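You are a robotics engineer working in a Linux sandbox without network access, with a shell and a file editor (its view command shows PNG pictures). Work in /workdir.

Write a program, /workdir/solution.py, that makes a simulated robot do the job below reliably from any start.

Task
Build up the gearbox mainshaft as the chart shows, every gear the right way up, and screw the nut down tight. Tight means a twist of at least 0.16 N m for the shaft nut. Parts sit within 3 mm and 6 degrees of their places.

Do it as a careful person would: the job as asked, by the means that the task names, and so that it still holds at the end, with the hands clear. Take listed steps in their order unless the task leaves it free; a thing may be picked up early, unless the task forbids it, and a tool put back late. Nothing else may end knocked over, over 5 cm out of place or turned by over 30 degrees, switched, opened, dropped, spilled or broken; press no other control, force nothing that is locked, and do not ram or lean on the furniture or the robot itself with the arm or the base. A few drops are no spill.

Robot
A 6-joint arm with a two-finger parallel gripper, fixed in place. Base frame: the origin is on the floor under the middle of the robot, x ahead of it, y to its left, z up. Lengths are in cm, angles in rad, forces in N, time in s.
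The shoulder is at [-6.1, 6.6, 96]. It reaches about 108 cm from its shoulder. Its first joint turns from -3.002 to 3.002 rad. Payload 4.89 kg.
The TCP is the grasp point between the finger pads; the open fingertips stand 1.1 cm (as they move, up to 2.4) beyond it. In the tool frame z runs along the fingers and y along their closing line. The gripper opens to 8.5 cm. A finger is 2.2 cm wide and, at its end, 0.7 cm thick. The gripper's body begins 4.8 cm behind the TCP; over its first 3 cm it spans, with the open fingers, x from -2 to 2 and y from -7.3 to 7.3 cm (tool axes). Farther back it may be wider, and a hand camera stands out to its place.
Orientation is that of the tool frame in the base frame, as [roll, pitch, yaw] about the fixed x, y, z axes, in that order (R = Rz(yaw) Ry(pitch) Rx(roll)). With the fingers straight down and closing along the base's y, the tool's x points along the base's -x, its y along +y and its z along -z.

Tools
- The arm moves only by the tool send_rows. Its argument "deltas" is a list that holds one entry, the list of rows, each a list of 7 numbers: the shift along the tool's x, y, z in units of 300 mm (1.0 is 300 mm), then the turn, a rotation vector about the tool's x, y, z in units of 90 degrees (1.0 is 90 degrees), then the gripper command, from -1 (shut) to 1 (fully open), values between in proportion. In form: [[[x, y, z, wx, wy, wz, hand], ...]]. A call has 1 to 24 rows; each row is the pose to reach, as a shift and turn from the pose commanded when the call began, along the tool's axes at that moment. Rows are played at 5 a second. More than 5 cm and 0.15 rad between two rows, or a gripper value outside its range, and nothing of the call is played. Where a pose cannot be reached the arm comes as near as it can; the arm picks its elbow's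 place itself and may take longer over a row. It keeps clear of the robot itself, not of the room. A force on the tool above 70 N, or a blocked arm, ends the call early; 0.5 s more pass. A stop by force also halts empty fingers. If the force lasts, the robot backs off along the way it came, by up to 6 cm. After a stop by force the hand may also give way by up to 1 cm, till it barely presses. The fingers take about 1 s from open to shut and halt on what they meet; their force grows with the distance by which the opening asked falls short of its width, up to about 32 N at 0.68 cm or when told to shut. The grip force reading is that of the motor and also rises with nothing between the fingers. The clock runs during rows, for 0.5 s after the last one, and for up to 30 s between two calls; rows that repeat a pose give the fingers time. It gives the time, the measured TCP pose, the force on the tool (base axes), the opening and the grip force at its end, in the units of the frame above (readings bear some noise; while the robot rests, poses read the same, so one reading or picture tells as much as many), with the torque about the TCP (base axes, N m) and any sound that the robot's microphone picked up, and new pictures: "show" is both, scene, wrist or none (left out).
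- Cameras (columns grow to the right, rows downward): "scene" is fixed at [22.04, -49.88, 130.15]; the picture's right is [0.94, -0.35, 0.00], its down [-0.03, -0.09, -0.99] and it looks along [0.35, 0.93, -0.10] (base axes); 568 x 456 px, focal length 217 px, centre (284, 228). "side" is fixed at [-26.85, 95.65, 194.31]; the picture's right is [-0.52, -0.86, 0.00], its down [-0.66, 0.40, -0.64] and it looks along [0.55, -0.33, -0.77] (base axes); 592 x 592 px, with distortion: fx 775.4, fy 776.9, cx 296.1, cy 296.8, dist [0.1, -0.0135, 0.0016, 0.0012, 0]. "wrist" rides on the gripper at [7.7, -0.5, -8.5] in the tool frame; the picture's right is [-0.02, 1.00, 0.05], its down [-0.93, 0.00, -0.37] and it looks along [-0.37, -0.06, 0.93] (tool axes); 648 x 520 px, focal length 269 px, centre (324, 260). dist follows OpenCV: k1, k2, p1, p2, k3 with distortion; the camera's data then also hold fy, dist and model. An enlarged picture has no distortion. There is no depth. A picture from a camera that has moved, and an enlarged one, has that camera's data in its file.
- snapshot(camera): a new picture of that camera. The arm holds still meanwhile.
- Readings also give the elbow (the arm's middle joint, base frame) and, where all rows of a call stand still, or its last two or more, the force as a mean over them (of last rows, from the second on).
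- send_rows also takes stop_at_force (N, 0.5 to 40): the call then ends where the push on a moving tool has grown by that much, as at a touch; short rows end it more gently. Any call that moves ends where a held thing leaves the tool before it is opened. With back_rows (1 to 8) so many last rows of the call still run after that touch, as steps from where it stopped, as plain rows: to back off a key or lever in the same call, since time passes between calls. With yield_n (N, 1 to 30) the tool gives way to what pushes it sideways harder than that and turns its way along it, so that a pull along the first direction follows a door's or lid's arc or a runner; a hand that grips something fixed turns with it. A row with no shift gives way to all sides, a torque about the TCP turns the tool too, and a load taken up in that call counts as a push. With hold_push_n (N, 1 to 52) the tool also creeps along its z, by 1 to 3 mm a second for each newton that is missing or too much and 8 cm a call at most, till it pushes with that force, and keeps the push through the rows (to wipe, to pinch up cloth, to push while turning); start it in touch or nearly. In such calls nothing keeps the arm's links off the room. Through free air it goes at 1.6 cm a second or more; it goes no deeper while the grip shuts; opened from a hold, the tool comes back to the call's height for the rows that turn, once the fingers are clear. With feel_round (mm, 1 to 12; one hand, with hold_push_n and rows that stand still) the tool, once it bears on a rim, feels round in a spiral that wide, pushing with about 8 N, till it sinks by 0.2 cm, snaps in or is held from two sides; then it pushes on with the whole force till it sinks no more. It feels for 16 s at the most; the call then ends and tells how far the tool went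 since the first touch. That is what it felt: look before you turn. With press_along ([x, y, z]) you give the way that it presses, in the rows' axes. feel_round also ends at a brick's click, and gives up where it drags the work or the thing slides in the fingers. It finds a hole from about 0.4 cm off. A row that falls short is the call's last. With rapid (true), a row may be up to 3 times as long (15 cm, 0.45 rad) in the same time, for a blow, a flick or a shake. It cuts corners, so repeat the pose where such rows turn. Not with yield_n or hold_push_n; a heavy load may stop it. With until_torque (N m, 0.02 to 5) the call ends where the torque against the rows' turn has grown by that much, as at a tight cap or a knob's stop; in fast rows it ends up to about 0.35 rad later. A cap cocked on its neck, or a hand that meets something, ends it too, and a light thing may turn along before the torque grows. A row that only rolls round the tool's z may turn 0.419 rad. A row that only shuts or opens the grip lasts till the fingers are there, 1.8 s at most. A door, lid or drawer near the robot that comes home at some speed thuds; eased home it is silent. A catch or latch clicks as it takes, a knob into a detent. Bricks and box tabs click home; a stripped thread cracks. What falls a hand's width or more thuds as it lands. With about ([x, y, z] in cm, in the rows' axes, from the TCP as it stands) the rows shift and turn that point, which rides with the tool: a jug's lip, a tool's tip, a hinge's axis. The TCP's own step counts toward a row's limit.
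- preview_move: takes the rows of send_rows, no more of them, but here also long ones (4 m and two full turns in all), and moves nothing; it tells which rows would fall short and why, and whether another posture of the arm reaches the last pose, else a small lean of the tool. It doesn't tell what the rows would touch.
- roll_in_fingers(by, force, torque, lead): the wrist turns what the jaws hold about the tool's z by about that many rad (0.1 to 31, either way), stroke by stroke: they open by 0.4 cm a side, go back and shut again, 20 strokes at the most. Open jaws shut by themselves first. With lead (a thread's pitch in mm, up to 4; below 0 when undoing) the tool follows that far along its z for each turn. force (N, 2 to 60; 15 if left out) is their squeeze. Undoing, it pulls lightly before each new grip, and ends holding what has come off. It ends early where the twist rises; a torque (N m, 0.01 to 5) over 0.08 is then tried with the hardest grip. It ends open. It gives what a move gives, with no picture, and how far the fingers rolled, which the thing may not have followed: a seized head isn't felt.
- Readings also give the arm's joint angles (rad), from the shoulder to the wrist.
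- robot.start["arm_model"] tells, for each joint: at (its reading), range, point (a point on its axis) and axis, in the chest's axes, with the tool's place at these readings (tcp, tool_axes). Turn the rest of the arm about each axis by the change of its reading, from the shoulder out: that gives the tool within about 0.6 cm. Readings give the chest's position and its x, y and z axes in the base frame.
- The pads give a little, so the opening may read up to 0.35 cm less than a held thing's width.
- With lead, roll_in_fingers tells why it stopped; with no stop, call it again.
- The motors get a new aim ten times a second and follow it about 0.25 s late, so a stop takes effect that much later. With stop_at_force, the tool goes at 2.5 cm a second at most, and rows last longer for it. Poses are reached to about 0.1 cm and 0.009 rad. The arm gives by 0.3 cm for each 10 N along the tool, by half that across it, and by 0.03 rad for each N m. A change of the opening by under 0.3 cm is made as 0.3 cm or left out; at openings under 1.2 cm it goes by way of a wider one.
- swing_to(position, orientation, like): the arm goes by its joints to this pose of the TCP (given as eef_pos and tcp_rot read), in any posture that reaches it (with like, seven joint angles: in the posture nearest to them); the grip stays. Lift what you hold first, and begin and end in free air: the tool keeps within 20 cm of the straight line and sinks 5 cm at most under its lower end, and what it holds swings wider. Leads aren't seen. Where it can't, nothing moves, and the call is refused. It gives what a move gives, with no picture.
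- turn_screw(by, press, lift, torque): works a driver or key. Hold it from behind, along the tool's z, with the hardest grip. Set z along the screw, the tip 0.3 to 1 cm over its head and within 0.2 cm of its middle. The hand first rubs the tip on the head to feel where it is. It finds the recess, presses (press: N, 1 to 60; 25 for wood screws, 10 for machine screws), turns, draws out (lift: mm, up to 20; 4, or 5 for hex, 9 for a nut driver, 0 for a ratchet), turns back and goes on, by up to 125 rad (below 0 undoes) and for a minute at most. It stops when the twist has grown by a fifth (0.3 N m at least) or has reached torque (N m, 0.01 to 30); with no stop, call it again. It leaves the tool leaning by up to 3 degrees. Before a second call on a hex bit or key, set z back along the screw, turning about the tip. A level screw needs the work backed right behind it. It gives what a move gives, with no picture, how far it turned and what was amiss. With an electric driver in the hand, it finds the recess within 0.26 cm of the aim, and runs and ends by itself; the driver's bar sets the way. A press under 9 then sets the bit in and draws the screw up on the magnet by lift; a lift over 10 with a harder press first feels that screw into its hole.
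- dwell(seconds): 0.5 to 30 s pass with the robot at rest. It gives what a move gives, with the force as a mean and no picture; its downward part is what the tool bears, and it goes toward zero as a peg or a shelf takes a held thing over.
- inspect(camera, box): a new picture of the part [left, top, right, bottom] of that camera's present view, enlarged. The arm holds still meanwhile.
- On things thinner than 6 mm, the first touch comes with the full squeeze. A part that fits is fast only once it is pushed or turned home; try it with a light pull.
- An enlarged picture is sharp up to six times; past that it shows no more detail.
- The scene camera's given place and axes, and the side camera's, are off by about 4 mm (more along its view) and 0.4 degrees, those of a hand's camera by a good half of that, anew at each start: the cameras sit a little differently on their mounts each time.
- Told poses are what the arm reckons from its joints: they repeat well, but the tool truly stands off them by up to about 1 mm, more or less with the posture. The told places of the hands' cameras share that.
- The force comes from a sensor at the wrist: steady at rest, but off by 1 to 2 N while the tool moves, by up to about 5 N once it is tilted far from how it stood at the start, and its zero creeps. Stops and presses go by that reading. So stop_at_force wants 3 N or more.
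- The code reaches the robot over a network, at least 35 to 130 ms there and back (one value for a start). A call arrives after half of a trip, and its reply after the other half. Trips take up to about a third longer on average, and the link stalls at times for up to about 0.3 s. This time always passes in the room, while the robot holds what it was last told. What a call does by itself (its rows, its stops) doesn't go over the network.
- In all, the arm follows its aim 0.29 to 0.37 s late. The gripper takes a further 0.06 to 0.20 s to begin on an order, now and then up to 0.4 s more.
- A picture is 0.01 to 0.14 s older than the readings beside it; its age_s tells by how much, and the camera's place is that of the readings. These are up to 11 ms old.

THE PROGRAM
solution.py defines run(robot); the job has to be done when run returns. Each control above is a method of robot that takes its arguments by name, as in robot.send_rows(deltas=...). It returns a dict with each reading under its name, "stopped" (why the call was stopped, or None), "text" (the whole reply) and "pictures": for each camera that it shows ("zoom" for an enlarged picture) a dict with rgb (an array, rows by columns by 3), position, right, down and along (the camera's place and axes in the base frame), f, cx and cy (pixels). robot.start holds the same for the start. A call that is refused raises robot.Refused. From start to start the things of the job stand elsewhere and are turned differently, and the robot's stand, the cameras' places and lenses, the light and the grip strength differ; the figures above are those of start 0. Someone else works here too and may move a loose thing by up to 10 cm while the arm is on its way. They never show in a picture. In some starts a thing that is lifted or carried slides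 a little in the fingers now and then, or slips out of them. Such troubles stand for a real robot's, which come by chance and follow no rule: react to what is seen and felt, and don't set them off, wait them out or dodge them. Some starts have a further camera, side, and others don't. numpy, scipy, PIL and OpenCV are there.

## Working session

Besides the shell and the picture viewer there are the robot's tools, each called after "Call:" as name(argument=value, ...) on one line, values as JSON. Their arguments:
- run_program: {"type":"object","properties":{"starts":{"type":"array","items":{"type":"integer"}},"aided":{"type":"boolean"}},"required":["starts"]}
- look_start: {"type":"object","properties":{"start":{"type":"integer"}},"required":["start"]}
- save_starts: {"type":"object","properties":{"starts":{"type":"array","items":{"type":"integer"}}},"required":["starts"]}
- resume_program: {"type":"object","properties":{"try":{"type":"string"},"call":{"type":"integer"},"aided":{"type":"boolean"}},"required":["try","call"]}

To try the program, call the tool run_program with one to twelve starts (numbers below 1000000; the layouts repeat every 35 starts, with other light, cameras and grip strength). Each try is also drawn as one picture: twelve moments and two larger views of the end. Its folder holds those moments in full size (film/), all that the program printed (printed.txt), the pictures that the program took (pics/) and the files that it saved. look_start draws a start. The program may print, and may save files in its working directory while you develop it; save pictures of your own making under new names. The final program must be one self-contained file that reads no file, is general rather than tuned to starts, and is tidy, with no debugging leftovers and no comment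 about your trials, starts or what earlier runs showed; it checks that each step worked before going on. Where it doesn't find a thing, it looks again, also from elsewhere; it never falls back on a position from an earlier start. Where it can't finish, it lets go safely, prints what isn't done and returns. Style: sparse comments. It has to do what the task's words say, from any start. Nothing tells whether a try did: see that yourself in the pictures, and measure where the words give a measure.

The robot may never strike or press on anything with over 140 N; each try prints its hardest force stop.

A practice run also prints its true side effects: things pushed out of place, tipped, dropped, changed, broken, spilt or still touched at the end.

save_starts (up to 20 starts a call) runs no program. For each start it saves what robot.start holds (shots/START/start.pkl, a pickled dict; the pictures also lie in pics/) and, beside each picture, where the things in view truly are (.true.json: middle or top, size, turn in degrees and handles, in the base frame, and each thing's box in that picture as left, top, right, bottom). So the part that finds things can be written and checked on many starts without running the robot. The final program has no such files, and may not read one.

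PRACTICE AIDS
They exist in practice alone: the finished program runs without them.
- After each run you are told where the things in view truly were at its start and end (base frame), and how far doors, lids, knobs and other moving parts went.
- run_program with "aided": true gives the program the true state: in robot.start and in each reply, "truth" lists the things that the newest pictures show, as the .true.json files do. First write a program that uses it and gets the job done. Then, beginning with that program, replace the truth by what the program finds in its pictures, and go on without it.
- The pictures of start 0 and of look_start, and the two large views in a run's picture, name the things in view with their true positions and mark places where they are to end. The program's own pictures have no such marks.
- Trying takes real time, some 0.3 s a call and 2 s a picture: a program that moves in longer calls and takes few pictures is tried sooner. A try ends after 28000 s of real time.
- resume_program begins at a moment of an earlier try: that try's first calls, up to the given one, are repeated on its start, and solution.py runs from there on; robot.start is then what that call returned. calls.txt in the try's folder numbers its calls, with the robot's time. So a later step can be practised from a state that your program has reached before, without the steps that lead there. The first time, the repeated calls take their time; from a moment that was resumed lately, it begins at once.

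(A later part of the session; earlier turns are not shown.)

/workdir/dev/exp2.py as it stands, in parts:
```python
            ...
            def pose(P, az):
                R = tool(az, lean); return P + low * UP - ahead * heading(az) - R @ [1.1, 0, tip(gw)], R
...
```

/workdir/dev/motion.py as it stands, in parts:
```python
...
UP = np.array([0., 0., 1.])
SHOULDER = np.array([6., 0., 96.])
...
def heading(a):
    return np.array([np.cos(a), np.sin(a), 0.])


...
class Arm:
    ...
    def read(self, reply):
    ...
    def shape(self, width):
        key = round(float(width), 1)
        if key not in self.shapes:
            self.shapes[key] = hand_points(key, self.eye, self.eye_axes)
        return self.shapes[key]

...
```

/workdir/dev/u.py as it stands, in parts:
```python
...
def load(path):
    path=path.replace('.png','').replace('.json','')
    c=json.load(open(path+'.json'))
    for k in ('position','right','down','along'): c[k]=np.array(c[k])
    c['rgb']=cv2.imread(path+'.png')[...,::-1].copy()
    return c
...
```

View /workdir/pics/m.png

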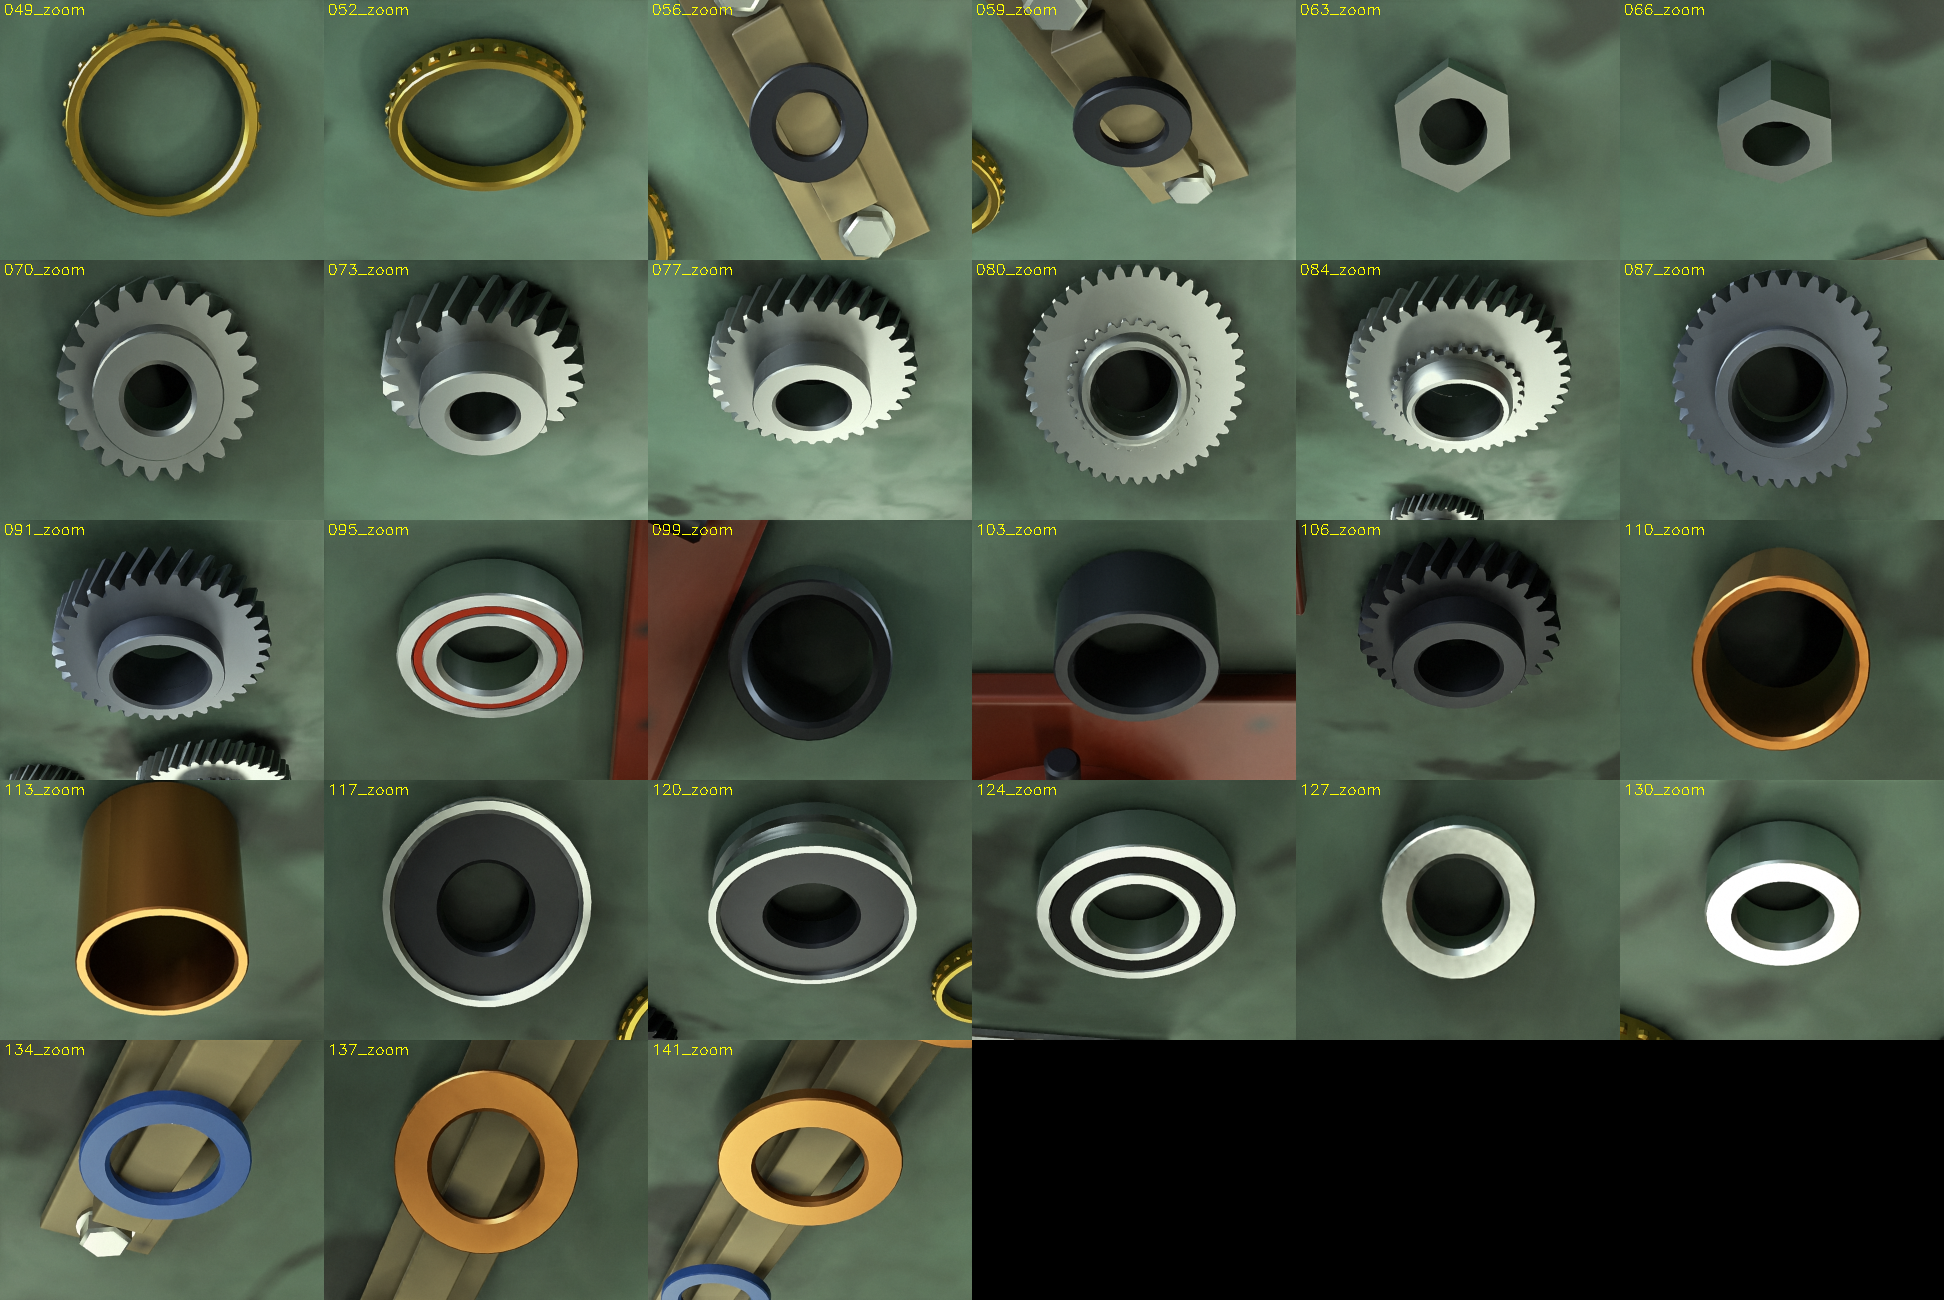

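```bash
cd /workdir && cat > dev/vision0.py <<'E'


class View:
    """A picture with its camera; mount is the camera's shift and turn off its told pose."""

    def __init__(self, picture, mount=np.zeros(6)):
        self.told = np.array(picture['position'], float), np.column_stack([picture[k] for k in ('right', 'down', 'along')])
        self.f, self.centre = picture['f'], np.array([picture['cx'], picture['cy']])
        self.size = np.array(picture['rgb'].shape[1::-1])
        self.rgb = cv2.GaussianBlur(np.float32(picture['rgb']), (0, 0), 0.7) + 20
        self.adjust(mount)

    def adjust(self, mount):
        self.eye = self.told[0] + self.told[1] @ mount[:3]
        self.axes = self.told[1] @ Rot.from_rotvec(mount[3:]).as_matrix()

    def project(self, points):
        d = (points - self.eye) @ self.axes
        return self.centre + self.f * d[..., :2] / np.maximum(d[..., 2:], 1e-3)

    def scale(self, points):
        return self.f / np.maximum((points - self.eye) @ self.axes[:, 2], 1.)

    def shows(self, pixels, margin=2):
        return np.all((pixels > margin) & (pixels < self.size - margin), axis=-1)

    def sample(self, pixels):
        flat = np.float32(np.clip(pixels, -9, 9999)).reshape(-1, pixels.shape[-2], 2) - 0.5
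        return cv2.remap(self.rgb, flat, None, cv2.INTER_LINEAR, borderMode=cv2.BORDER_REPLICATE).reshape(*pixels.shape[:-1], 3)

    def tones(self, points):
        pixels = self.project(points)
        return np.log(self.sample(pixels)), self.shows(pixels)

    def normals(self, points, tangents):
        pixels = self.project(points)
        way = self.project(points + 0.01 * tangents) - pixels
        return pixels, way[:, ::-1] * [1, -1] / (np.linalg.norm(way, axis=1, keepdims=True) + 1e-9)

    def nearest_edges(self, pixels, normals, reach):
        """Offset along the normal, and strength, of the likeliest edge within reach of each pixel."""
        steps = np.arange(-int(reach.max()) - 3, int(reach.max()) + 4)
        line = pixels[:, None] + steps[:, None] * normals[:, None]
        strip = sum(self.sample(line + k * normals[:, None, ::-1] * [1, -1]) for k in (-1.2, 0, 1.2)) / 3
        slope = np.linalg.norm(strip[:, 2:] - strip[:, :-2], axis=-1)
        before, here, after = slope[:, :-2], slope[:, 1:-1], slope[:, 2:]
        strength = saturate(here / np.linalg.norm(strip[:, 2:-2], axis=-1)) * (here >= before) * (here > after)
        offset = steps[2:-2] + (after - before) / np.maximum(2 * (2 * here - before - after), 1e-3)
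        best = np.arange(len(pixels)), (strength * np.maximum(1 - (offset / reach[:, None]) ** 2, 0)).argmax(1)
        return offset[best], strength[best] * (np.abs(offset[best]) < reach)


def saturate(contrast):
    return contrast ** 2 / (contrast ** 2 + 0.07 ** 2)


def circle(n):
    a = np.arange(n) * 2 * np.pi / n
    return np.c_[np.cos(a), np.sin(a), np.zeros(n)]


class Lathe:
    """A solid of revolution. Its profile runs (radius, height, edge weight) up the bore, over the top and down outside."""

    def __init__(self, profile, hexagon=False):
        self.profile = np.array(profile, float)
        self.hexagon = hexagon

    def hides(self, points, eye):
        (r, z), (dr, dz) = self.profile[:, :2].T, (np.roll(self.profile, -1, 0) - self.profile)[:, :2].T
        ray = (eye - points) / np.linalg.norm(eye - points, axis=1, keepdims=True)
        rise = np.where(np.abs(ray[:, 2:]) < 1e-4, 1e-4, ray[:, 2:])
        slope = (ray[:, :2] / rise)[:, None]
        start, span = points[:, None, :2] + (z - points[:, 2:])[..., None] * slope, dz[:, None] * slope
        a, b, c = (span ** 2).sum(-1) - dr ** 2 + 1e-12, (start * span).sum(-1) - r * dr, (start ** 2).sum(-1) - r ** 2
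        s = (-b + np.array([[[-1]], [[1]]]) * np.sqrt(np.maximum(b * b - a * c, 0))) / a
        return ((b * b > a * c) & (s > 0) & (s < 1) & ((z + s * dz - points[:, 2:]) / rise > 0.04)).any(axis=(0, 2))

    def outline(self, eye, n=72):
        """Visible edge points for an eye in the solid's own frame: points, tangents, weights, profile index."""
        pieces, ring = [], circle(n)
        for k, ((r, z, weight), (r2, z2, weight2)) in enumerate(zip(self.profile, np.roll(self.profile, -1, 0))):
            out = circle(6)[(ring @ circle(6).T).argmax(1)] if self.hexagon and r > 1 else ring
            if weight:
                pieces.append((r * ring / (ring * out).sum(1, keepdims=True) + z * UP, np.cross(UP, out), weight, k))
            if weight and weight2 and z - z2 > 0.25 and not self.hexagon:
                s = np.linspace(0.1, 0.9, int(np.clip((z - z2) * n / 6, 3, n / 3)))[:, None]
                grazing = (r + (eye[2] - z) * (r2 - r) / (z2 - z)) / (np.hypot(*eye[:2]) + 1e-9)
                for sign in (-1, 1) if abs(grazing) < 0.95 else ():
                    side = heading(np.arctan2(eye[1], eye[0]) + sign * np.arccos(grazing))
                    way = (r2 - r) * side + (z2 - z) * UP
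                    pieces.append(((r + 1e-3) * side + z * UP + s * way, way + 0 * s, min(weight, weight2), -1))
        rows = np.vstack([np.c_[p, t, np.full((len(p), 2), (weight, k))] for p, t, weight, k in pieces])
        rows = rows[~self.hides(rows[:, :3], eye)]
        return rows[:, :3], rows[:, 3:6], rows[:, 6], rows[:, 7].astype(int)

    def seen(self, view, p, R, n=72):
        """The outline as far as it lies in the view, with its pixels and their normals."""
        points, tangents, weights, index = self.outline((view.eye - p) @ R, n)
        pixels, normals = view.normals(p + points @ R.T, tangents @ R.T)
        keep = view.shows(pixels, 4)
        return points[keep], pixels[keep], normals[keep], weights[keep], index[keep]

    def support(self, view, p, R, shifts, slack):
        """How well the picture's edges bear the outline out, for each of many shifts."""
        points, _, normals, weights, _ = self.seen(view, p, R, 36)
        if not len(points):
            return np.zeros(len(shifts))
        points = p + points @ R.T
        pixels, step = view.project(points + shifts[:, None]), normals * np.maximum(slack * view.scale(points), 1)[:, None]
        a, b = view.sample(pixels - step), view.sample(pixels + step)
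        return saturate(np.linalg.norm(a - b, axis=-1) / np.linalg.norm(a + b, axis=-1)) @ weights / weights.sum()

    def fit(self, views, p, R, freedom, reaches, mount=None):
        """Moves the solid till its outline lies on the pictures' edges; with a mount given, the camera too.
        freedom holds the likely size of each shift and turn, along the solid's axes, and of the mount's six."""
        freedom = np.array(freedom, float)
        free, x = np.flatnonzero(freedom), np.zeros(len(freedom))

        def place(x):
            for view in views if mount is not None else ():
                view.adjust(mount + x[6:])
            return p + R @ x[:3], R @ Rot.from_rotvec(x[3:6]).as_matrix()

        def misses(x):
            at, axes = place(x)
            return np.concatenate([((view.project(at + points @ axes.T) - found) * normals).sum(1) / spread
                                   for view, points, found, normals, spread, _ in matches])

        for reach in reaches:
            matches, total = [], 0
            at, axes = place(x)
            for view in views:
                points, pixels, normals, weights, _ = self.seen(view, at, axes)
                if len(points):
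                    window = np.maximum(reach * view.scale(at + points @ axes.T), 1.5)
                    offset, strength = view.nearest_edges(pixels, normals, window)
                    matches.append((view, points, pixels + offset[:, None] * normals, normals, window / 2, weights * strength))
                    total += weights.sum()
            if not matches:
                return p, R, 0., x
            for _ in range(2):
                miss = misses(x)
                weight = np.concatenate([m[-1] for m in matches]) / (1 + miss ** 2 / 2) ** 2
                J = np.column_stack([(misses(x + 1e-3 * freedom * (np.arange(len(x)) == k)) - miss) / 1e-3 for k in free])
                H = J.T * weight / 10
                x[free] -= freedom[free] * np.linalg.solve(H @ J + np.eye(len(free)), H @ miss + x[free] / freedom[free])
        return *place(x), weight.sum() / total, x


def sheet(centre, half, pitch):
    """A level square of points."""
    steps = np.arange(-round(half / pitch), round(half / pitch) + 1) * pitch
    return centre + np.stack([*np.meshgrid(steps, steps), np.zeros((len(steps),) * 2)], axis=-1)


def annulus(inner, outer, pitch):
    r = np.linalg.norm(sheet(np.zeros(3), outer, pitch), axis=-1)
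    kernel = np.float32((r >= inner) & (r <= outer))
    return kernel / kernel.sum()


def spread(image, kernel):
    return cv2.filter2D(np.float32(image), -1, kernel, borderType=cv2.BORDER_CONSTANT)


def spot_plate(views, height):
    """Where a hand-sized red patch lies amid green."""
    points = sheet(np.r_[SHOULDER[:2], height], 115, 1.)
    total = np.zeros(points.shape[:2])
    for view in views:
        tones, shown = view.tones(points)
        r, g, b = np.moveaxis(tones - np.log(np.median(view.rgb / view.rgb[..., 1:2], axis=(0, 1))), -1, 0)
        red, green = shown & (r - g > 0.25), shown & (2 * g - r - b > 0.1) & (g - r > 0.05)
        around = annulus(11, 18, 1.)
        cover = spread(shown, around) + 0.1
        total += np.maximum(spread(red, annulus(0, 6, 1.)) - 3 * spread(red, around) / cover, 0) * spread(green, around) / cover
    best = np.unravel_index(total.argmax(), total.shape)
    return points[best], total[best], total


def measure_plate(view, guess):
    """Middle of the plate's top, at the height where it has its true size, and the way of its short side."""
    points = sheet(guess, 16, 0.08)
    tones, shown = view.tones(points)
    redness = tones[..., 0] - tones[..., 1]
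    level = np.mean([np.median(redness[shown]), np.percentile(redness[shown], 93)])
    _, labels, stats, middles = cv2.connectedComponentsWithStats(cv2.morphologyEx(np.uint8(shown & (redness > level)), cv2.MORPH_OPEN, np.uint8(annulus(0, 0.4, 0.08) > 0)))
    pieces = 1 + np.argsort(-stats[1:, 4])[:4]
    boxes = [cv2.minAreaRect(np.float32(points[np.isin(labels, (pieces[0], other))][:, :2])) for other in pieces]
    middle, sides, angle = min(boxes, key=lambda box: np.abs(np.sort(box[1]) - PLATE[:2]).sum())
    middle = view.eye + (np.r_[middle, guess[2]] - view.eye) * sum(PLATE[:2]) / sum(sides)
    way = heading(np.radians(angle) + (sides[0] > sides[1]) * np.pi / 2)
    return middle, way * np.sign(way @ (middle - SHOULDER)), sides
E
cat > dev/tools.py <<'E'
import pickle, glob, json, sys, time, re
np.set_printoptions(suppress=True,precision=2,linewidth=200)
def pic(path):
    path=path.replace('.png','').replace('.json','')
    c=json.load(open(path+'.json')); c['rgb']=cv2.imread(path+'.png')[...,::-1].copy(); return c
def V(path,mount=np.zeros(6)):
    v=View(pic(path),mount); v.name=path.split('/')[-1][:-4]; return v
def canvas(v): return np.uint8(np.clip(v.rgb-20,0,255))[...,::-1].copy()
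def dots(im,px,col=(255,0,255),r=1):
    for u in px:
        if np.all(np.abs(u)<3000): cv2.circle(im,(int((u[0]-.5)*16),int((u[1]-.5)*16)),int(r*16),col,-1,cv2.LINE_AA,4)
    return im
def overlay(v,shape,p,R=np.eye(3),im=None,col=(255,0,255)):
    im=canvas(v) if im is None else im
    cv2.putText(im,getattr(v,'name',''),(3,14),0,.5,(0,255,255),1)
    return dots(im,shape.seen(v,p,R)[1],col)
def montage(ims,out,cols=3,scale=1.0):
    ims=[cv2.resize(i,None,fx=scale,fy=scale,interpolation=cv2.INTER_AREA) for i in ims]
    h=max(i.shape[0] for i in ims);w=max(i.shape[1] for i in ims)
    M=np.zeros((h*((len(ims)+cols-1)//cols),w*cols,3),np.uint8)
    for k,i in enumerate(ims): M[k//cols*h:k//cols*h+i.shape[0],k%cols*w:k%cols*w+i.shape[1]]=i
    cv2.imwrite(out,M)
def truth(s):
    T={}
    for c in ('side','wrist','scene'):
        for t in (lambda j: j['things'] if isinstance(j,dict) else j)(json.load(open(f'/workdir/shots/{s%35}/pics/000_{c}.true.json'))): T[(t['name'],tuple(t['centre']))]=t
    return list(T.values())
E
cat > dev/t_shaft.py <<'E'
exec(open('dev/motion.py').read()); exec(open('dev/vision0.py').read()); exec(open('dev/tools.py').read())
PLATE=(12,15,1.0)
SH=Lathe([(0,27.7,0),(.51,27.7,1),(.78,27.25,1),(.78,22.0,1),(1.15,21.2,1),(1.15,14.5,1),(1.35,14.0,1),(1.35,4.4,1),(2,4.4,0),(2,2.5,0),(3.3,2.5,1),(3.3,1,1),(0,1,0)])
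for s in (0,3,9,15,16,20):
    F=sorted(glob.glob(f'runs/008_start{s}/pics/*.png'))
    S0=spot_plate([V(F[0]),V(F[2])],75)[0]
    m,way,sides=measure_plate(V(F[3]),S0)
    T=min(t['foot_top_z'][0] for t in truth(s))
    print(s,S0,m,way,sides,T,m[2]-T)
    if s==9:
        S=np.r_[m[:2],T]
        vs=[V(f) for f in F[13:29]]
        t=time.time()
        p,R,q,x=SH.fit(vs,S,np.eye(3),[1,1,1,0,0,0],[.5,.4,.3,.2]); print(p,q)
        p,R,q,x=SH.fit(vs,p,np.eye(3),[1,1,1,0,0,0]+[.25]*3+[.005]*3,[.3,.2,.15,.1,.1,.07,.05],np.zeros(6)); print(p,q,x[6:9],np.degrees(x[9:]),time.time()-t)
        montage([overlay(vs[k],SH,p) for k in (1,5,10,11,12,13)],'pics/m.png',3)
E
python3 dev/t_shaft.py
```

```text
0 [61. 51. 75.] [62.04 51.21 75.03] [0.84 0.54 0.  ] (12.127096176147461, 14.89134407043457) 73.8 1.2286516003310624
3 [38. 62. 75.] [37.75 62.66 75.34] [0.74 0.67 0.  ] (12.149101257324219, 15.069093704223633) 73.7 1.636533135232483
9 [71. -3. 75.] [72.46 -2.59 74.88] [0.65 0.76 0.  ] (11.957206726074219, 14.968204498291016) 74.0 0.8837347037226095
[72.36 -2.53 74.23] 0.5091228043323616
[72.35 -2.63 74.14] 0.44808361360380805 [-0.14 -0.15 -0.09] [-0.31  0.01  0.03] 0.774132490158081
15 [20. 72. 75.] [21.59 70.84 74.94] [0.55 0.83 0.  ] (12.048090934753418, 14.910341262817383) 74.3 0.6352392717339228
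16 [ 60. -44.  75.] [ 59.21 -44.57  76.29] [ 0.77 -0.64 -0.  ] (15.371275901794434, 12.482319831848145) 74.9 1.3892688203616217
20 [34. 50. 75.] [32.91 51.73 75.32] [0.66 0.75 0.  ] (12.127227783203125, 15.081500053405762) 73.8 1.5226572319179752
```

View /workdir/pics/m.png

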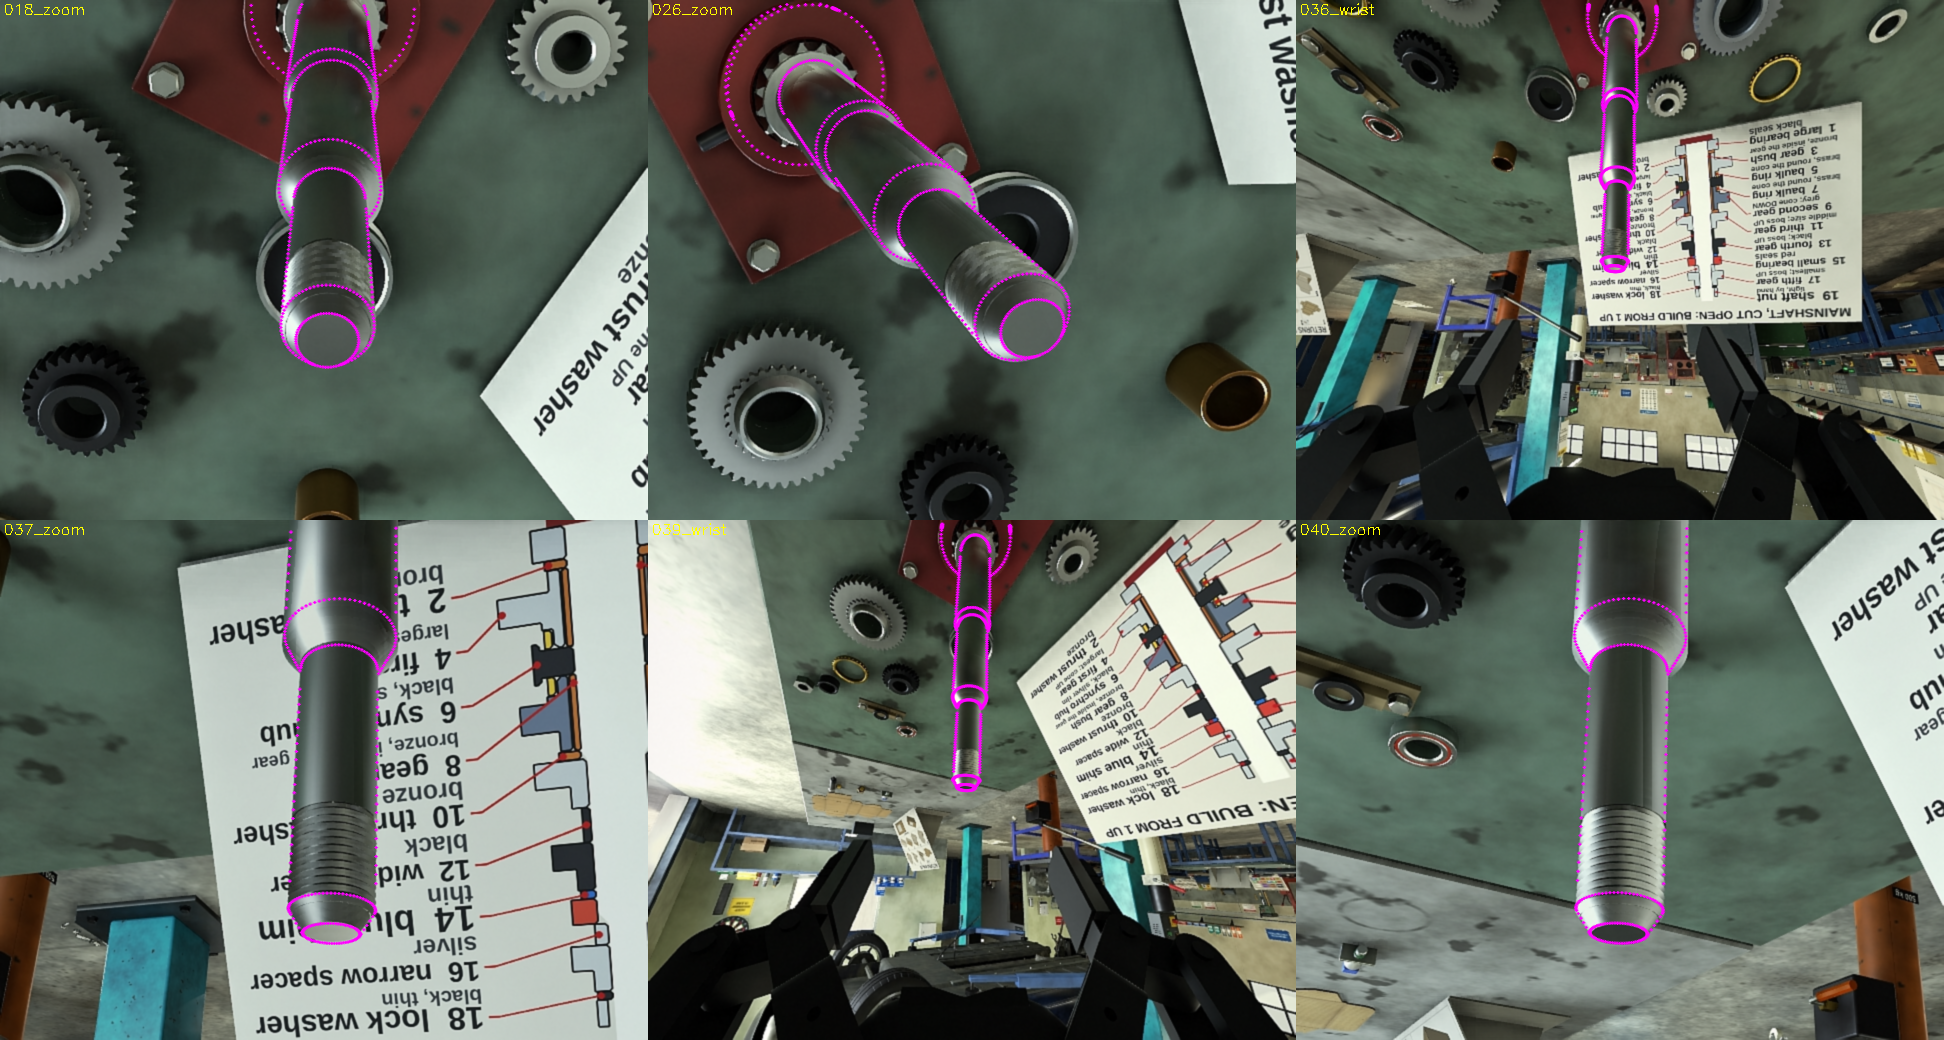

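```bash
cd /workdir && python3 - <<'E'
s=open('dev/vision0.py').read()
s=s.replace("            if weight:\n                pieces","            if weight > 0:\n                pieces")
s=s.replace("if weight and weight2 and z - z2 > 0.25","if min(weight, weight2) >= 0 and z - z2 > 0.25")
s=s.replace("way + 0 * s, min(weight, weight2), -1))","way + 0 * s, 1, -1 - k))")
open('dev/vision0.py','w').write(s)
E
cat > dev/t_shaft.py <<'E'
exec(open('dev/motion.py').read()); exec(open('dev/vision0.py').read()); exec(open('dev/tools.py').read())
PLATE=(12,15,1.0)
SH=Lathe([(0,27.7,0),(.5,27.7,1),(.77,27.2,0),(.77,25.1,1),(.77,22.0,0),(1.15,21.2,0),(1.15,14.5,0),(1.35,14.0,0),(1.35,4.4,0),(2,4.4,-1),(2,2.5,-1),(3.4,2.5,.3),(3.4,1,-1),(0,1,0)])
zs=np.arange(4.5,27.7,.1); acc=[]; circ={k:[] for k in ('tip','thread','collar')}
for s in (0,9,16,20):
    F=sorted(glob.glob(f'runs/008_start{s}/pics/*.png'))
    S0=spot_plate([V(F[0]),V(F[2])],75)[0]
    m,way,sides=measure_plate(V(F[3]),S0)
    T=min(t['foot_top_z'][0] for t in truth(s))
    S=m-1.2*UP
    vs=[V(f) for f in F[13:29]]
    p,R,q,x=SH.fit(vs,S,np.eye(3),[1,1,1,0,0,0],[.6,.5,.4,.3,.2])
    p,R,q,x=SH.fit(vs,p,np.eye(3),[1,1,1,0,0,0]+[.25]*3+[.005]*3,[.3,.2,.15,.1,.1,.07,.05,.05],np.zeros(6)); print(s,T,p,q,x[6:9],np.degrees(x[9:]))
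    for k in range(0,16,2):
        p2,_,q2,_=SH.fit(vs[k:k+2],p,np.eye(3),[1,1,1,0,0,0],[.1,.05,.03]); print('    ',((p2-p)*10).round(2),round(q2,2),end='')
        if k>=10:
          for v in vs[k:k+2]:
            r0=np.interp(zs,SH.profile[1:9,1][::-1],SH.profile[1:9,0][::-1]); e=v.eye-p2; rr=[]
            for sg in (-1,1):
                a=np.arctan2(e[1],e[0])+sg*np.arccos(r0/np.hypot(*e[:2])); d=np.c_[np.cos(a),np.sin(a),0*a]
                P=p2+d*r0[:,None]+zs[:,None]*UP; px,n=v.normals(P,UP+0*P); o,st=v.nearest_edges(px,n,.12*v.scale(P)+1)
                g=((v.project(P+.01*d)-px)*n).sum(1)/.01
                rr.append(np.where((st>.4)&v.shows(px),r0+o/g,np.nan))
            acc.append(np.mean(rr,0))
    print()
    if s==0: np.save('dev/mount0.npy',np.r_[x[6:],p])
    if s==20: montage([overlay(vs[k],SH,p) for k in (1,3,5,7,11,13)],'pics/m.png',3)
r=np.nanmedian(acc,0)
print(' '.join(f'{z:.1f}:{a:.3f}' for z,a in zip(zs,r) if round(z*10)%10==0 or 13.5<z<15.2 or 20.8<z<22.6 or z>26.8))
E
python3 dev/t_shaft.py 2>/dev/null
```

```text
0 73.8 [62.22 51.51 73.9 ] 0.4796835706274202 [0.12 0.02 0.27] [-0.08 -0.1   0.24]
     [-1.89 -1.3   4.49] 0.57     [-0.34  1.9   3.65] 0.53     [-0.86 -0.6   1.14] 0.46     [-1.9  -1.39  3.98] 0.57     [ 1.81 -0.82  2.84] 0.49     [-0.21 -2.17  0.82] 0.5     [-1.64 -1.25  0.84] 0.59     [-2.7   0.46  1.34] 0.47
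9 74.0 [72.35 -2.63 74.19] 0.49071015581448496 [-0.13 -0.06 -0.11] [-0.06 -0.    0.07]
     [-2.48  0.52  4.11] 0.55     [1.37 1.4  3.1 ] 0.55     [-0.99  0.24  1.68] 0.42     [-1.43  0.32  2.27] 0.48     [ 0.81 -2.39  3.83] 0.56     [-2.46 -1.64  0.65] 0.6     [-3.88  0.93  1.54] 0.61     [-1.68  3.29  1.51] 0.56
16 74.9 [ 59.46 -44.84  75.14] 0.5199539010433233 [-0.01  0.04  0.22] [-0.14 -0.04 -0.3 ]
     [-1.44  1.74  3.53] 0.53     [2.   0.19 3.11] 0.56     [-0.7   0.88  1.82] 0.48     [-1.37  1.53  3.  ] 0.51     [-0.94 -1.88  2.98] 0.54     [-3.    0.26  0.9 ] 0.58     [-1.91  2.39  1.  ] 0.67     [0.6  3.19 1.13] 0.51
20 73.8 [33.19 52.06 73.96] 0.5175717072542703 [-0.18  0.02 -0.06] [-0.09  0.01  0.17]
     [-0.87 -0.88  1.38] 0.53     [-0.56  2.36  4.39] 0.51     [-0.26 -0.27  0.52] 0.52     [-1.74 -2.43  4.5 ] 0.61     [ 1.39 -0.5   1.74] 0.52     [ 0.24 -3.79  1.44] 0.57     [-1.85 -1.91  0.93] 0.62     [-2.24  0.03  0.96] 0.51
5.0:1.324 6.0:1.328 7.0:1.319 8.0:1.350 9.0:1.351 10.0:1.347 11.0:1.350 12.0:1.353 13.0:1.356 13.6:1.356 13.7:1.356 13.8:1.354 13.9:1.345 14.0:1.320 14.1:1.318 14.2:1.314 14.3:1.298 14.4:1.167 14.5:1.138 14.6:1.143 14.7:1.144 14.8:1.147 14.9:1.164 15.0:1.163 15.1:1.169 15.2:1.171 16.0:1.159 17.0:1.161 18.0:1.161 19.0:1.163 20.0:1.161 20.9:1.164 21.0:1.166 21.1:1.162 21.2:1.166 21.3:1.161 21.4:1.121 21.5:1.056 21.6:0.925 21.7:0.882 21.8:0.834 21.9:0.766 22.0:0.761 22.1:0.772 22.2:0.779 22.3:0.775 22.4:0.772 22.5:0.771 22.6:0.771 23.0:0.773 24.0:0.774 25.0:0.772 26.0:0.763 26.9:0.764 27.0:0.769 27.1:0.764 27.2:0.760 27.3:0.753 27.4:0.667 27.5:0.634 27.6:0.573
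```

View /workdir/pics/m.png

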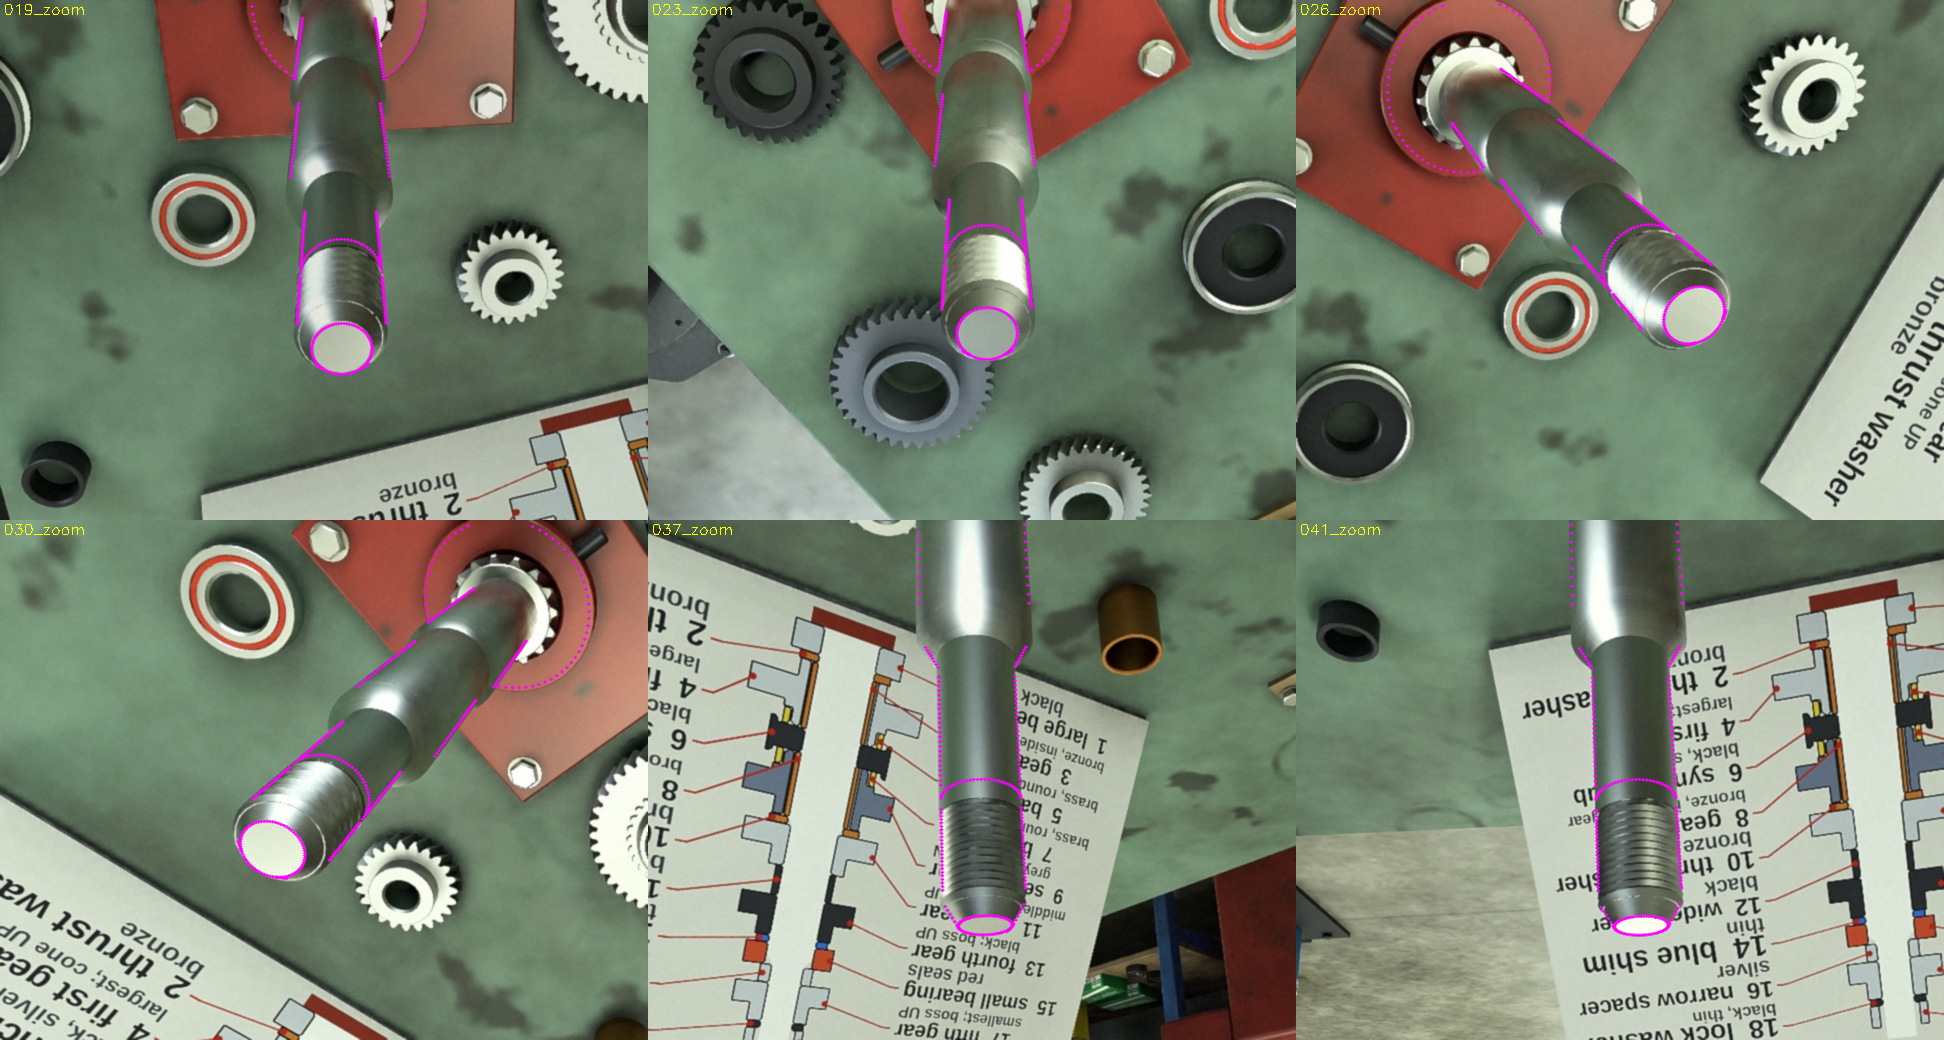

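```bash
cd /workdir && cat >> dev/tools.py <<'E'
def profile_step(shape,cases,reach):
    """cases: (view,p,R). per-vertex (dr,dz,strength) and per-limb dr"""
    D={}
    for v,p,R in cases:
        pts,px,n,w,idx=shape.seen(v,p,R,144)
        if not len(pts): continue
        W=p+pts@R.T; sc=v.scale(W)
        o,st=v.nearest_edges(px,n,np.maximum(reach*sc,1.5))
        rad=pts*[1,1,0]; rad/=np.linalg.norm(rad,axis=1,keepdims=True)
        gr=((v.project(W+.01*rad@R.T)-px)*n).sum(1)/.01; gz=((v.project(W+.01*R[:,2])-px)*n).sum(1)/.01
        for k in set(idx): D.setdefault(k,[]).append(np.c_[gr,gz,o,st][idx==k])
    out={}
    for k,rows in D.items():
        M=np.vstack(rows); J=M[:,:2] if k>=0 else M[:,:1]; x=np.zeros(J.shape[1])
        for _ in range(8):
            r=M[:,2]-J@x; w=M[:,3]/(1+r**2/2)**2
            x=np.linalg.solve((J.T*w)@J+100*np.eye(len(x)),(J.T*w)@M[:,2])
        out[k]=(x,w.mean(),len(M))
    return out
E
cat > dev/t_shaft.py <<'E'
exec(open('dev/motion.py').read()); exec(open('dev/vision0.py').read()); exec(open('dev/tools.py').read())
PLATE=(12,15,1.0)
SH=Lathe([(0,27.8,0),(.52,27.8,1),(.79,27.35,0),(.79,25.55,1),(.79,22.0,.3),(1.19,21.4,0),(1.19,14.5,.3),(1.39,14.2,0),(1.39,4.4,.3),(2,4.4,-1),(2,2.5,-1),(3.4,2.5,.3),(3.4,1,-1),(0,1,0)])
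C={}
for s in (0,9,16,20):
    F=sorted(glob.glob(f'runs/008_start{s}/pics/*.png'))
    S0=spot_plate([V(F[0]),V(F[2])],75)[0]
    m,way,sides=measure_plate(V(F[3]),S0)
    T=min(t['foot_top_z'][0] for t in truth(s))
    vs=[V(f) for f in F[13:29]]
    p,R,q,x=SH.fit(vs,m-1.2*UP,np.eye(3),[1,1,1,0,0,0],[.6,.5,.4,.3,.2])
    C[s]=[vs,p,np.zeros(6),T]
for it in range(5):
    for s,c in C.items():
        p,R,q,x=SH.fit(c[0],c[1],np.eye(3),[1,1,1,0,0,0]+[.25]*3+[.005]*3,[.3,.2,.15,.1,.07,.05,.05] if it==0 else [.07,.05,.04],c[2]); c[1]=p; c[2]=c[2]+x[6:]
        if it==4:
            print(s,c[3],p,q,c[2][:3],np.degrees(c[2][3:]))
            for k in range(0,16,2):
                p2,_,q2,_=SH.fit(c[0][k:k+2],p,np.eye(3),[1,1,1,0,0,0],[.1,.05,.03]); print('  ',((p2-p)*10).round(1),round(q2,2),end='')
            print(); np.save(f'dev/mount{s}.npy',np.r_[c[2],p])
    o=profile_step(SH,[(v,c[1],np.eye(3)) for c in C.values() for v in c[0]],[.2,.15,.1,.06,.06][it])
    print({k:(x.round(3).tolist(),round(w,2)) for k,(x,w,n) in sorted(o.items())})
    P=SH.profile
    P[1,0]+=o[1][0][0]
    for k in (3,4,6,8,11): P[k,1]+=o[k][0][1]
    P[9,1]=P[8,1]; P[10,1]=P[11,1]; P[11:13,0]+=o[11][0][0]
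    P[2:5,0]+=o[-4][0][0]; P[5:7,0]+=o[-6][0][0]; P[7:9,0]+=o[-8][0][0]
print(P.round(3).tolist())
E
python3 dev/t_shaft.py 2>&1 | sed 's/np.int64//g; s/np.float64//g'
```

```text
{(-8): ([0.003], (0.75)), (-6): ([0.008], (0.69)), (-5): ([0.041], (0.46)), (-4): ([0.006], (0.66)), (-3): ([0.003], (0.64)), (-2): ([-0.005], (0.57)), (1): ([-0.016, -0.008], (0.65)), (3): ([-0.007, 0.038], (0.6)), (4): ([0.011, 0.007], (0.69)), (6): ([0.006, -0.068], (0.59)), (8): ([0.002, -0.092], (0.66)), (11): ([0.146, -0.097], (0.5))}
{(-8): ([0.003], (0.75)), (-6): ([0.001], (0.7)), (-5): ([0.033], (0.47)), (-4): ([0.001], (0.67)), (-3): ([-0.002], (0.65)), (-2): ([0.001], (0.61)), (1): ([-0.002, -0.002], (0.68)), (3): ([-0.015, 0.004], (0.61)), (4): ([0.003, -0.003], (0.7)), (6): ([-0.001, -0.018], (0.6)), (8): ([0.002, -0.058], (0.67)), (11): ([0.023, -0.094], (0.57))}
{(-8): ([0.001], (0.75)), (-6): ([0.0], (0.7)), (-5): ([0.024], (0.47)), (-4): ([0.0], (0.67)), (-3): ([-0.003], (0.66)), (-2): ([-0.001], (0.61)), (1): ([-0.0, -0.002], (0.69)), (3): ([-0.014, 0.001], (0.61)), (4): ([0.002, -0.003], (0.7)), (6): ([-0.002, -0.009], (0.6)), (8): ([0.001, -0.02], (0.67)), (11): ([0.006, -0.034], (0.58))}
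{(-8): ([0.0], (0.75)), (-6): ([0.0], (0.7)), (-5): ([0.02], (0.48)), (-4): ([0.0], (0.68)), (-3): ([-0.002], (0.66)), (-2): ([-0.001], (0.61)), (1): ([-0.0, -0.002], (0.69)), (3): ([-0.012, -0.002], (0.6)), (4): ([0.002, -0.001], (0.71)), (6): ([-0.002, -0.003], (0.6)), (8): ([0.001, -0.006], (0.67)), (11): ([0.001, 0.002], (0.57))}
0 73.8 [62.22 51.52 73.83] 0.598459458686775 [0.12 0.09 0.17] [ 0.1  -0.08  0.23]
   [-0.1  0.2  0.5] 0.63   [-0.  -0.5 -0.8] 0.61   [-0.1 -0.1  0.2] 0.64   [-0.2 -0.2  0.4] 0.66   [-0.2  0.1 -0.9] 0.59   [ 0.2  0.6 -0.5] 0.58   [ 0.5  0.3 -0.4] 0.64   [ 1.  -0.2 -0.3] 0.6
9 74.0 [72.36 -2.63 74.09] 0.6705956716617295 [-0.16  0.01 -0.16] [0.25 0.1  0.05]
   [-0.4  0.1  0.3] 0.71   [-0.2 -0.1 -0.3] 0.67   [-0.3  0.1  0.6] 0.72   [-0.2  0.   0.6] 0.71   [ 0.1 -0.3  0.4] 0.56   [ 0.2  0.1 -0.6] 0.7   [ 0.1 -0.  -0.1] 0.74   [0.  0.1 0.1] 0.68
16 74.9 [ 59.45 -44.85  75.06] 0.6583487014706471 [-0.02  0.1   0.18] [ 0.07 -0.02 -0.29]
   [-0.  -0.1 -0.1] 0.63   [-0.2  0.1 -0.3] 0.67   [ 0.1 -0.1 -0.1] 0.66   [ 0.  -0.1 -0. ] 0.7   [ 0.   0.2 -0.3] 0.68   [ 0.3 -0.1 -0.2] 0.69   [ 0.6 -0.7 -0.3] 0.76   [ 0.1 -0.7 -0.2] 0.63
20 73.8 [33.2  52.04 73.89] 0.641876209617425 [-0.2   0.08 -0.11] [0.07 0.07 0.23]
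   [-0.4 -0.5  0.6] 0.68   [ 0.  -0.1 -0.1] 0.64   [-0.2 -0.1  0.5] 0.66   [-0.2 -0.3  0.8] 0.73   [ 0.1 -0.  -0. ] 0.56   [ 0.1 -0.  -0. ] 0.64   [ 0.1  0.3 -0.2] 0.7   [ 1.1  0.1 -0.4] 0.61
{(-8): ([0.0], (0.75)), (-6): ([0.0], (0.7)), (-5): ([0.022], (0.48)), (-4): ([0.0], (0.68)), (-3): ([-0.002], (0.66)), (-2): ([-0.001], (0.61)), (1): ([-0.0, -0.003], (0.69)), (3): ([-0.012, -0.001], (0.6)), (4): ([0.001, -0.001], (0.71)), (6): ([-0.003, -0.002], (0.6)), (8): ([0.001, -0.003], (0.67)), (11): ([0.001, 0.001], (0.58))}
[[0.0, 27.8, 0.0], [0.502, 27.8, 1.0], [0.798, 27.35, 0.0], [0.798, 25.589, 1.0], [0.798, 22.0, 0.3], [1.2, 21.4, 0.0], [1.2, 14.4, 0.3], [1.397, 14.2, 0.0], [1.397, 4.22, 0.3], [2.0, 4.22, -1.0], [2.0, 2.278, -1.0], [3.577, 2.278, 0.3], [3.577, 1.0, -1.0], [0.0, 1.0, 0.0]]
```

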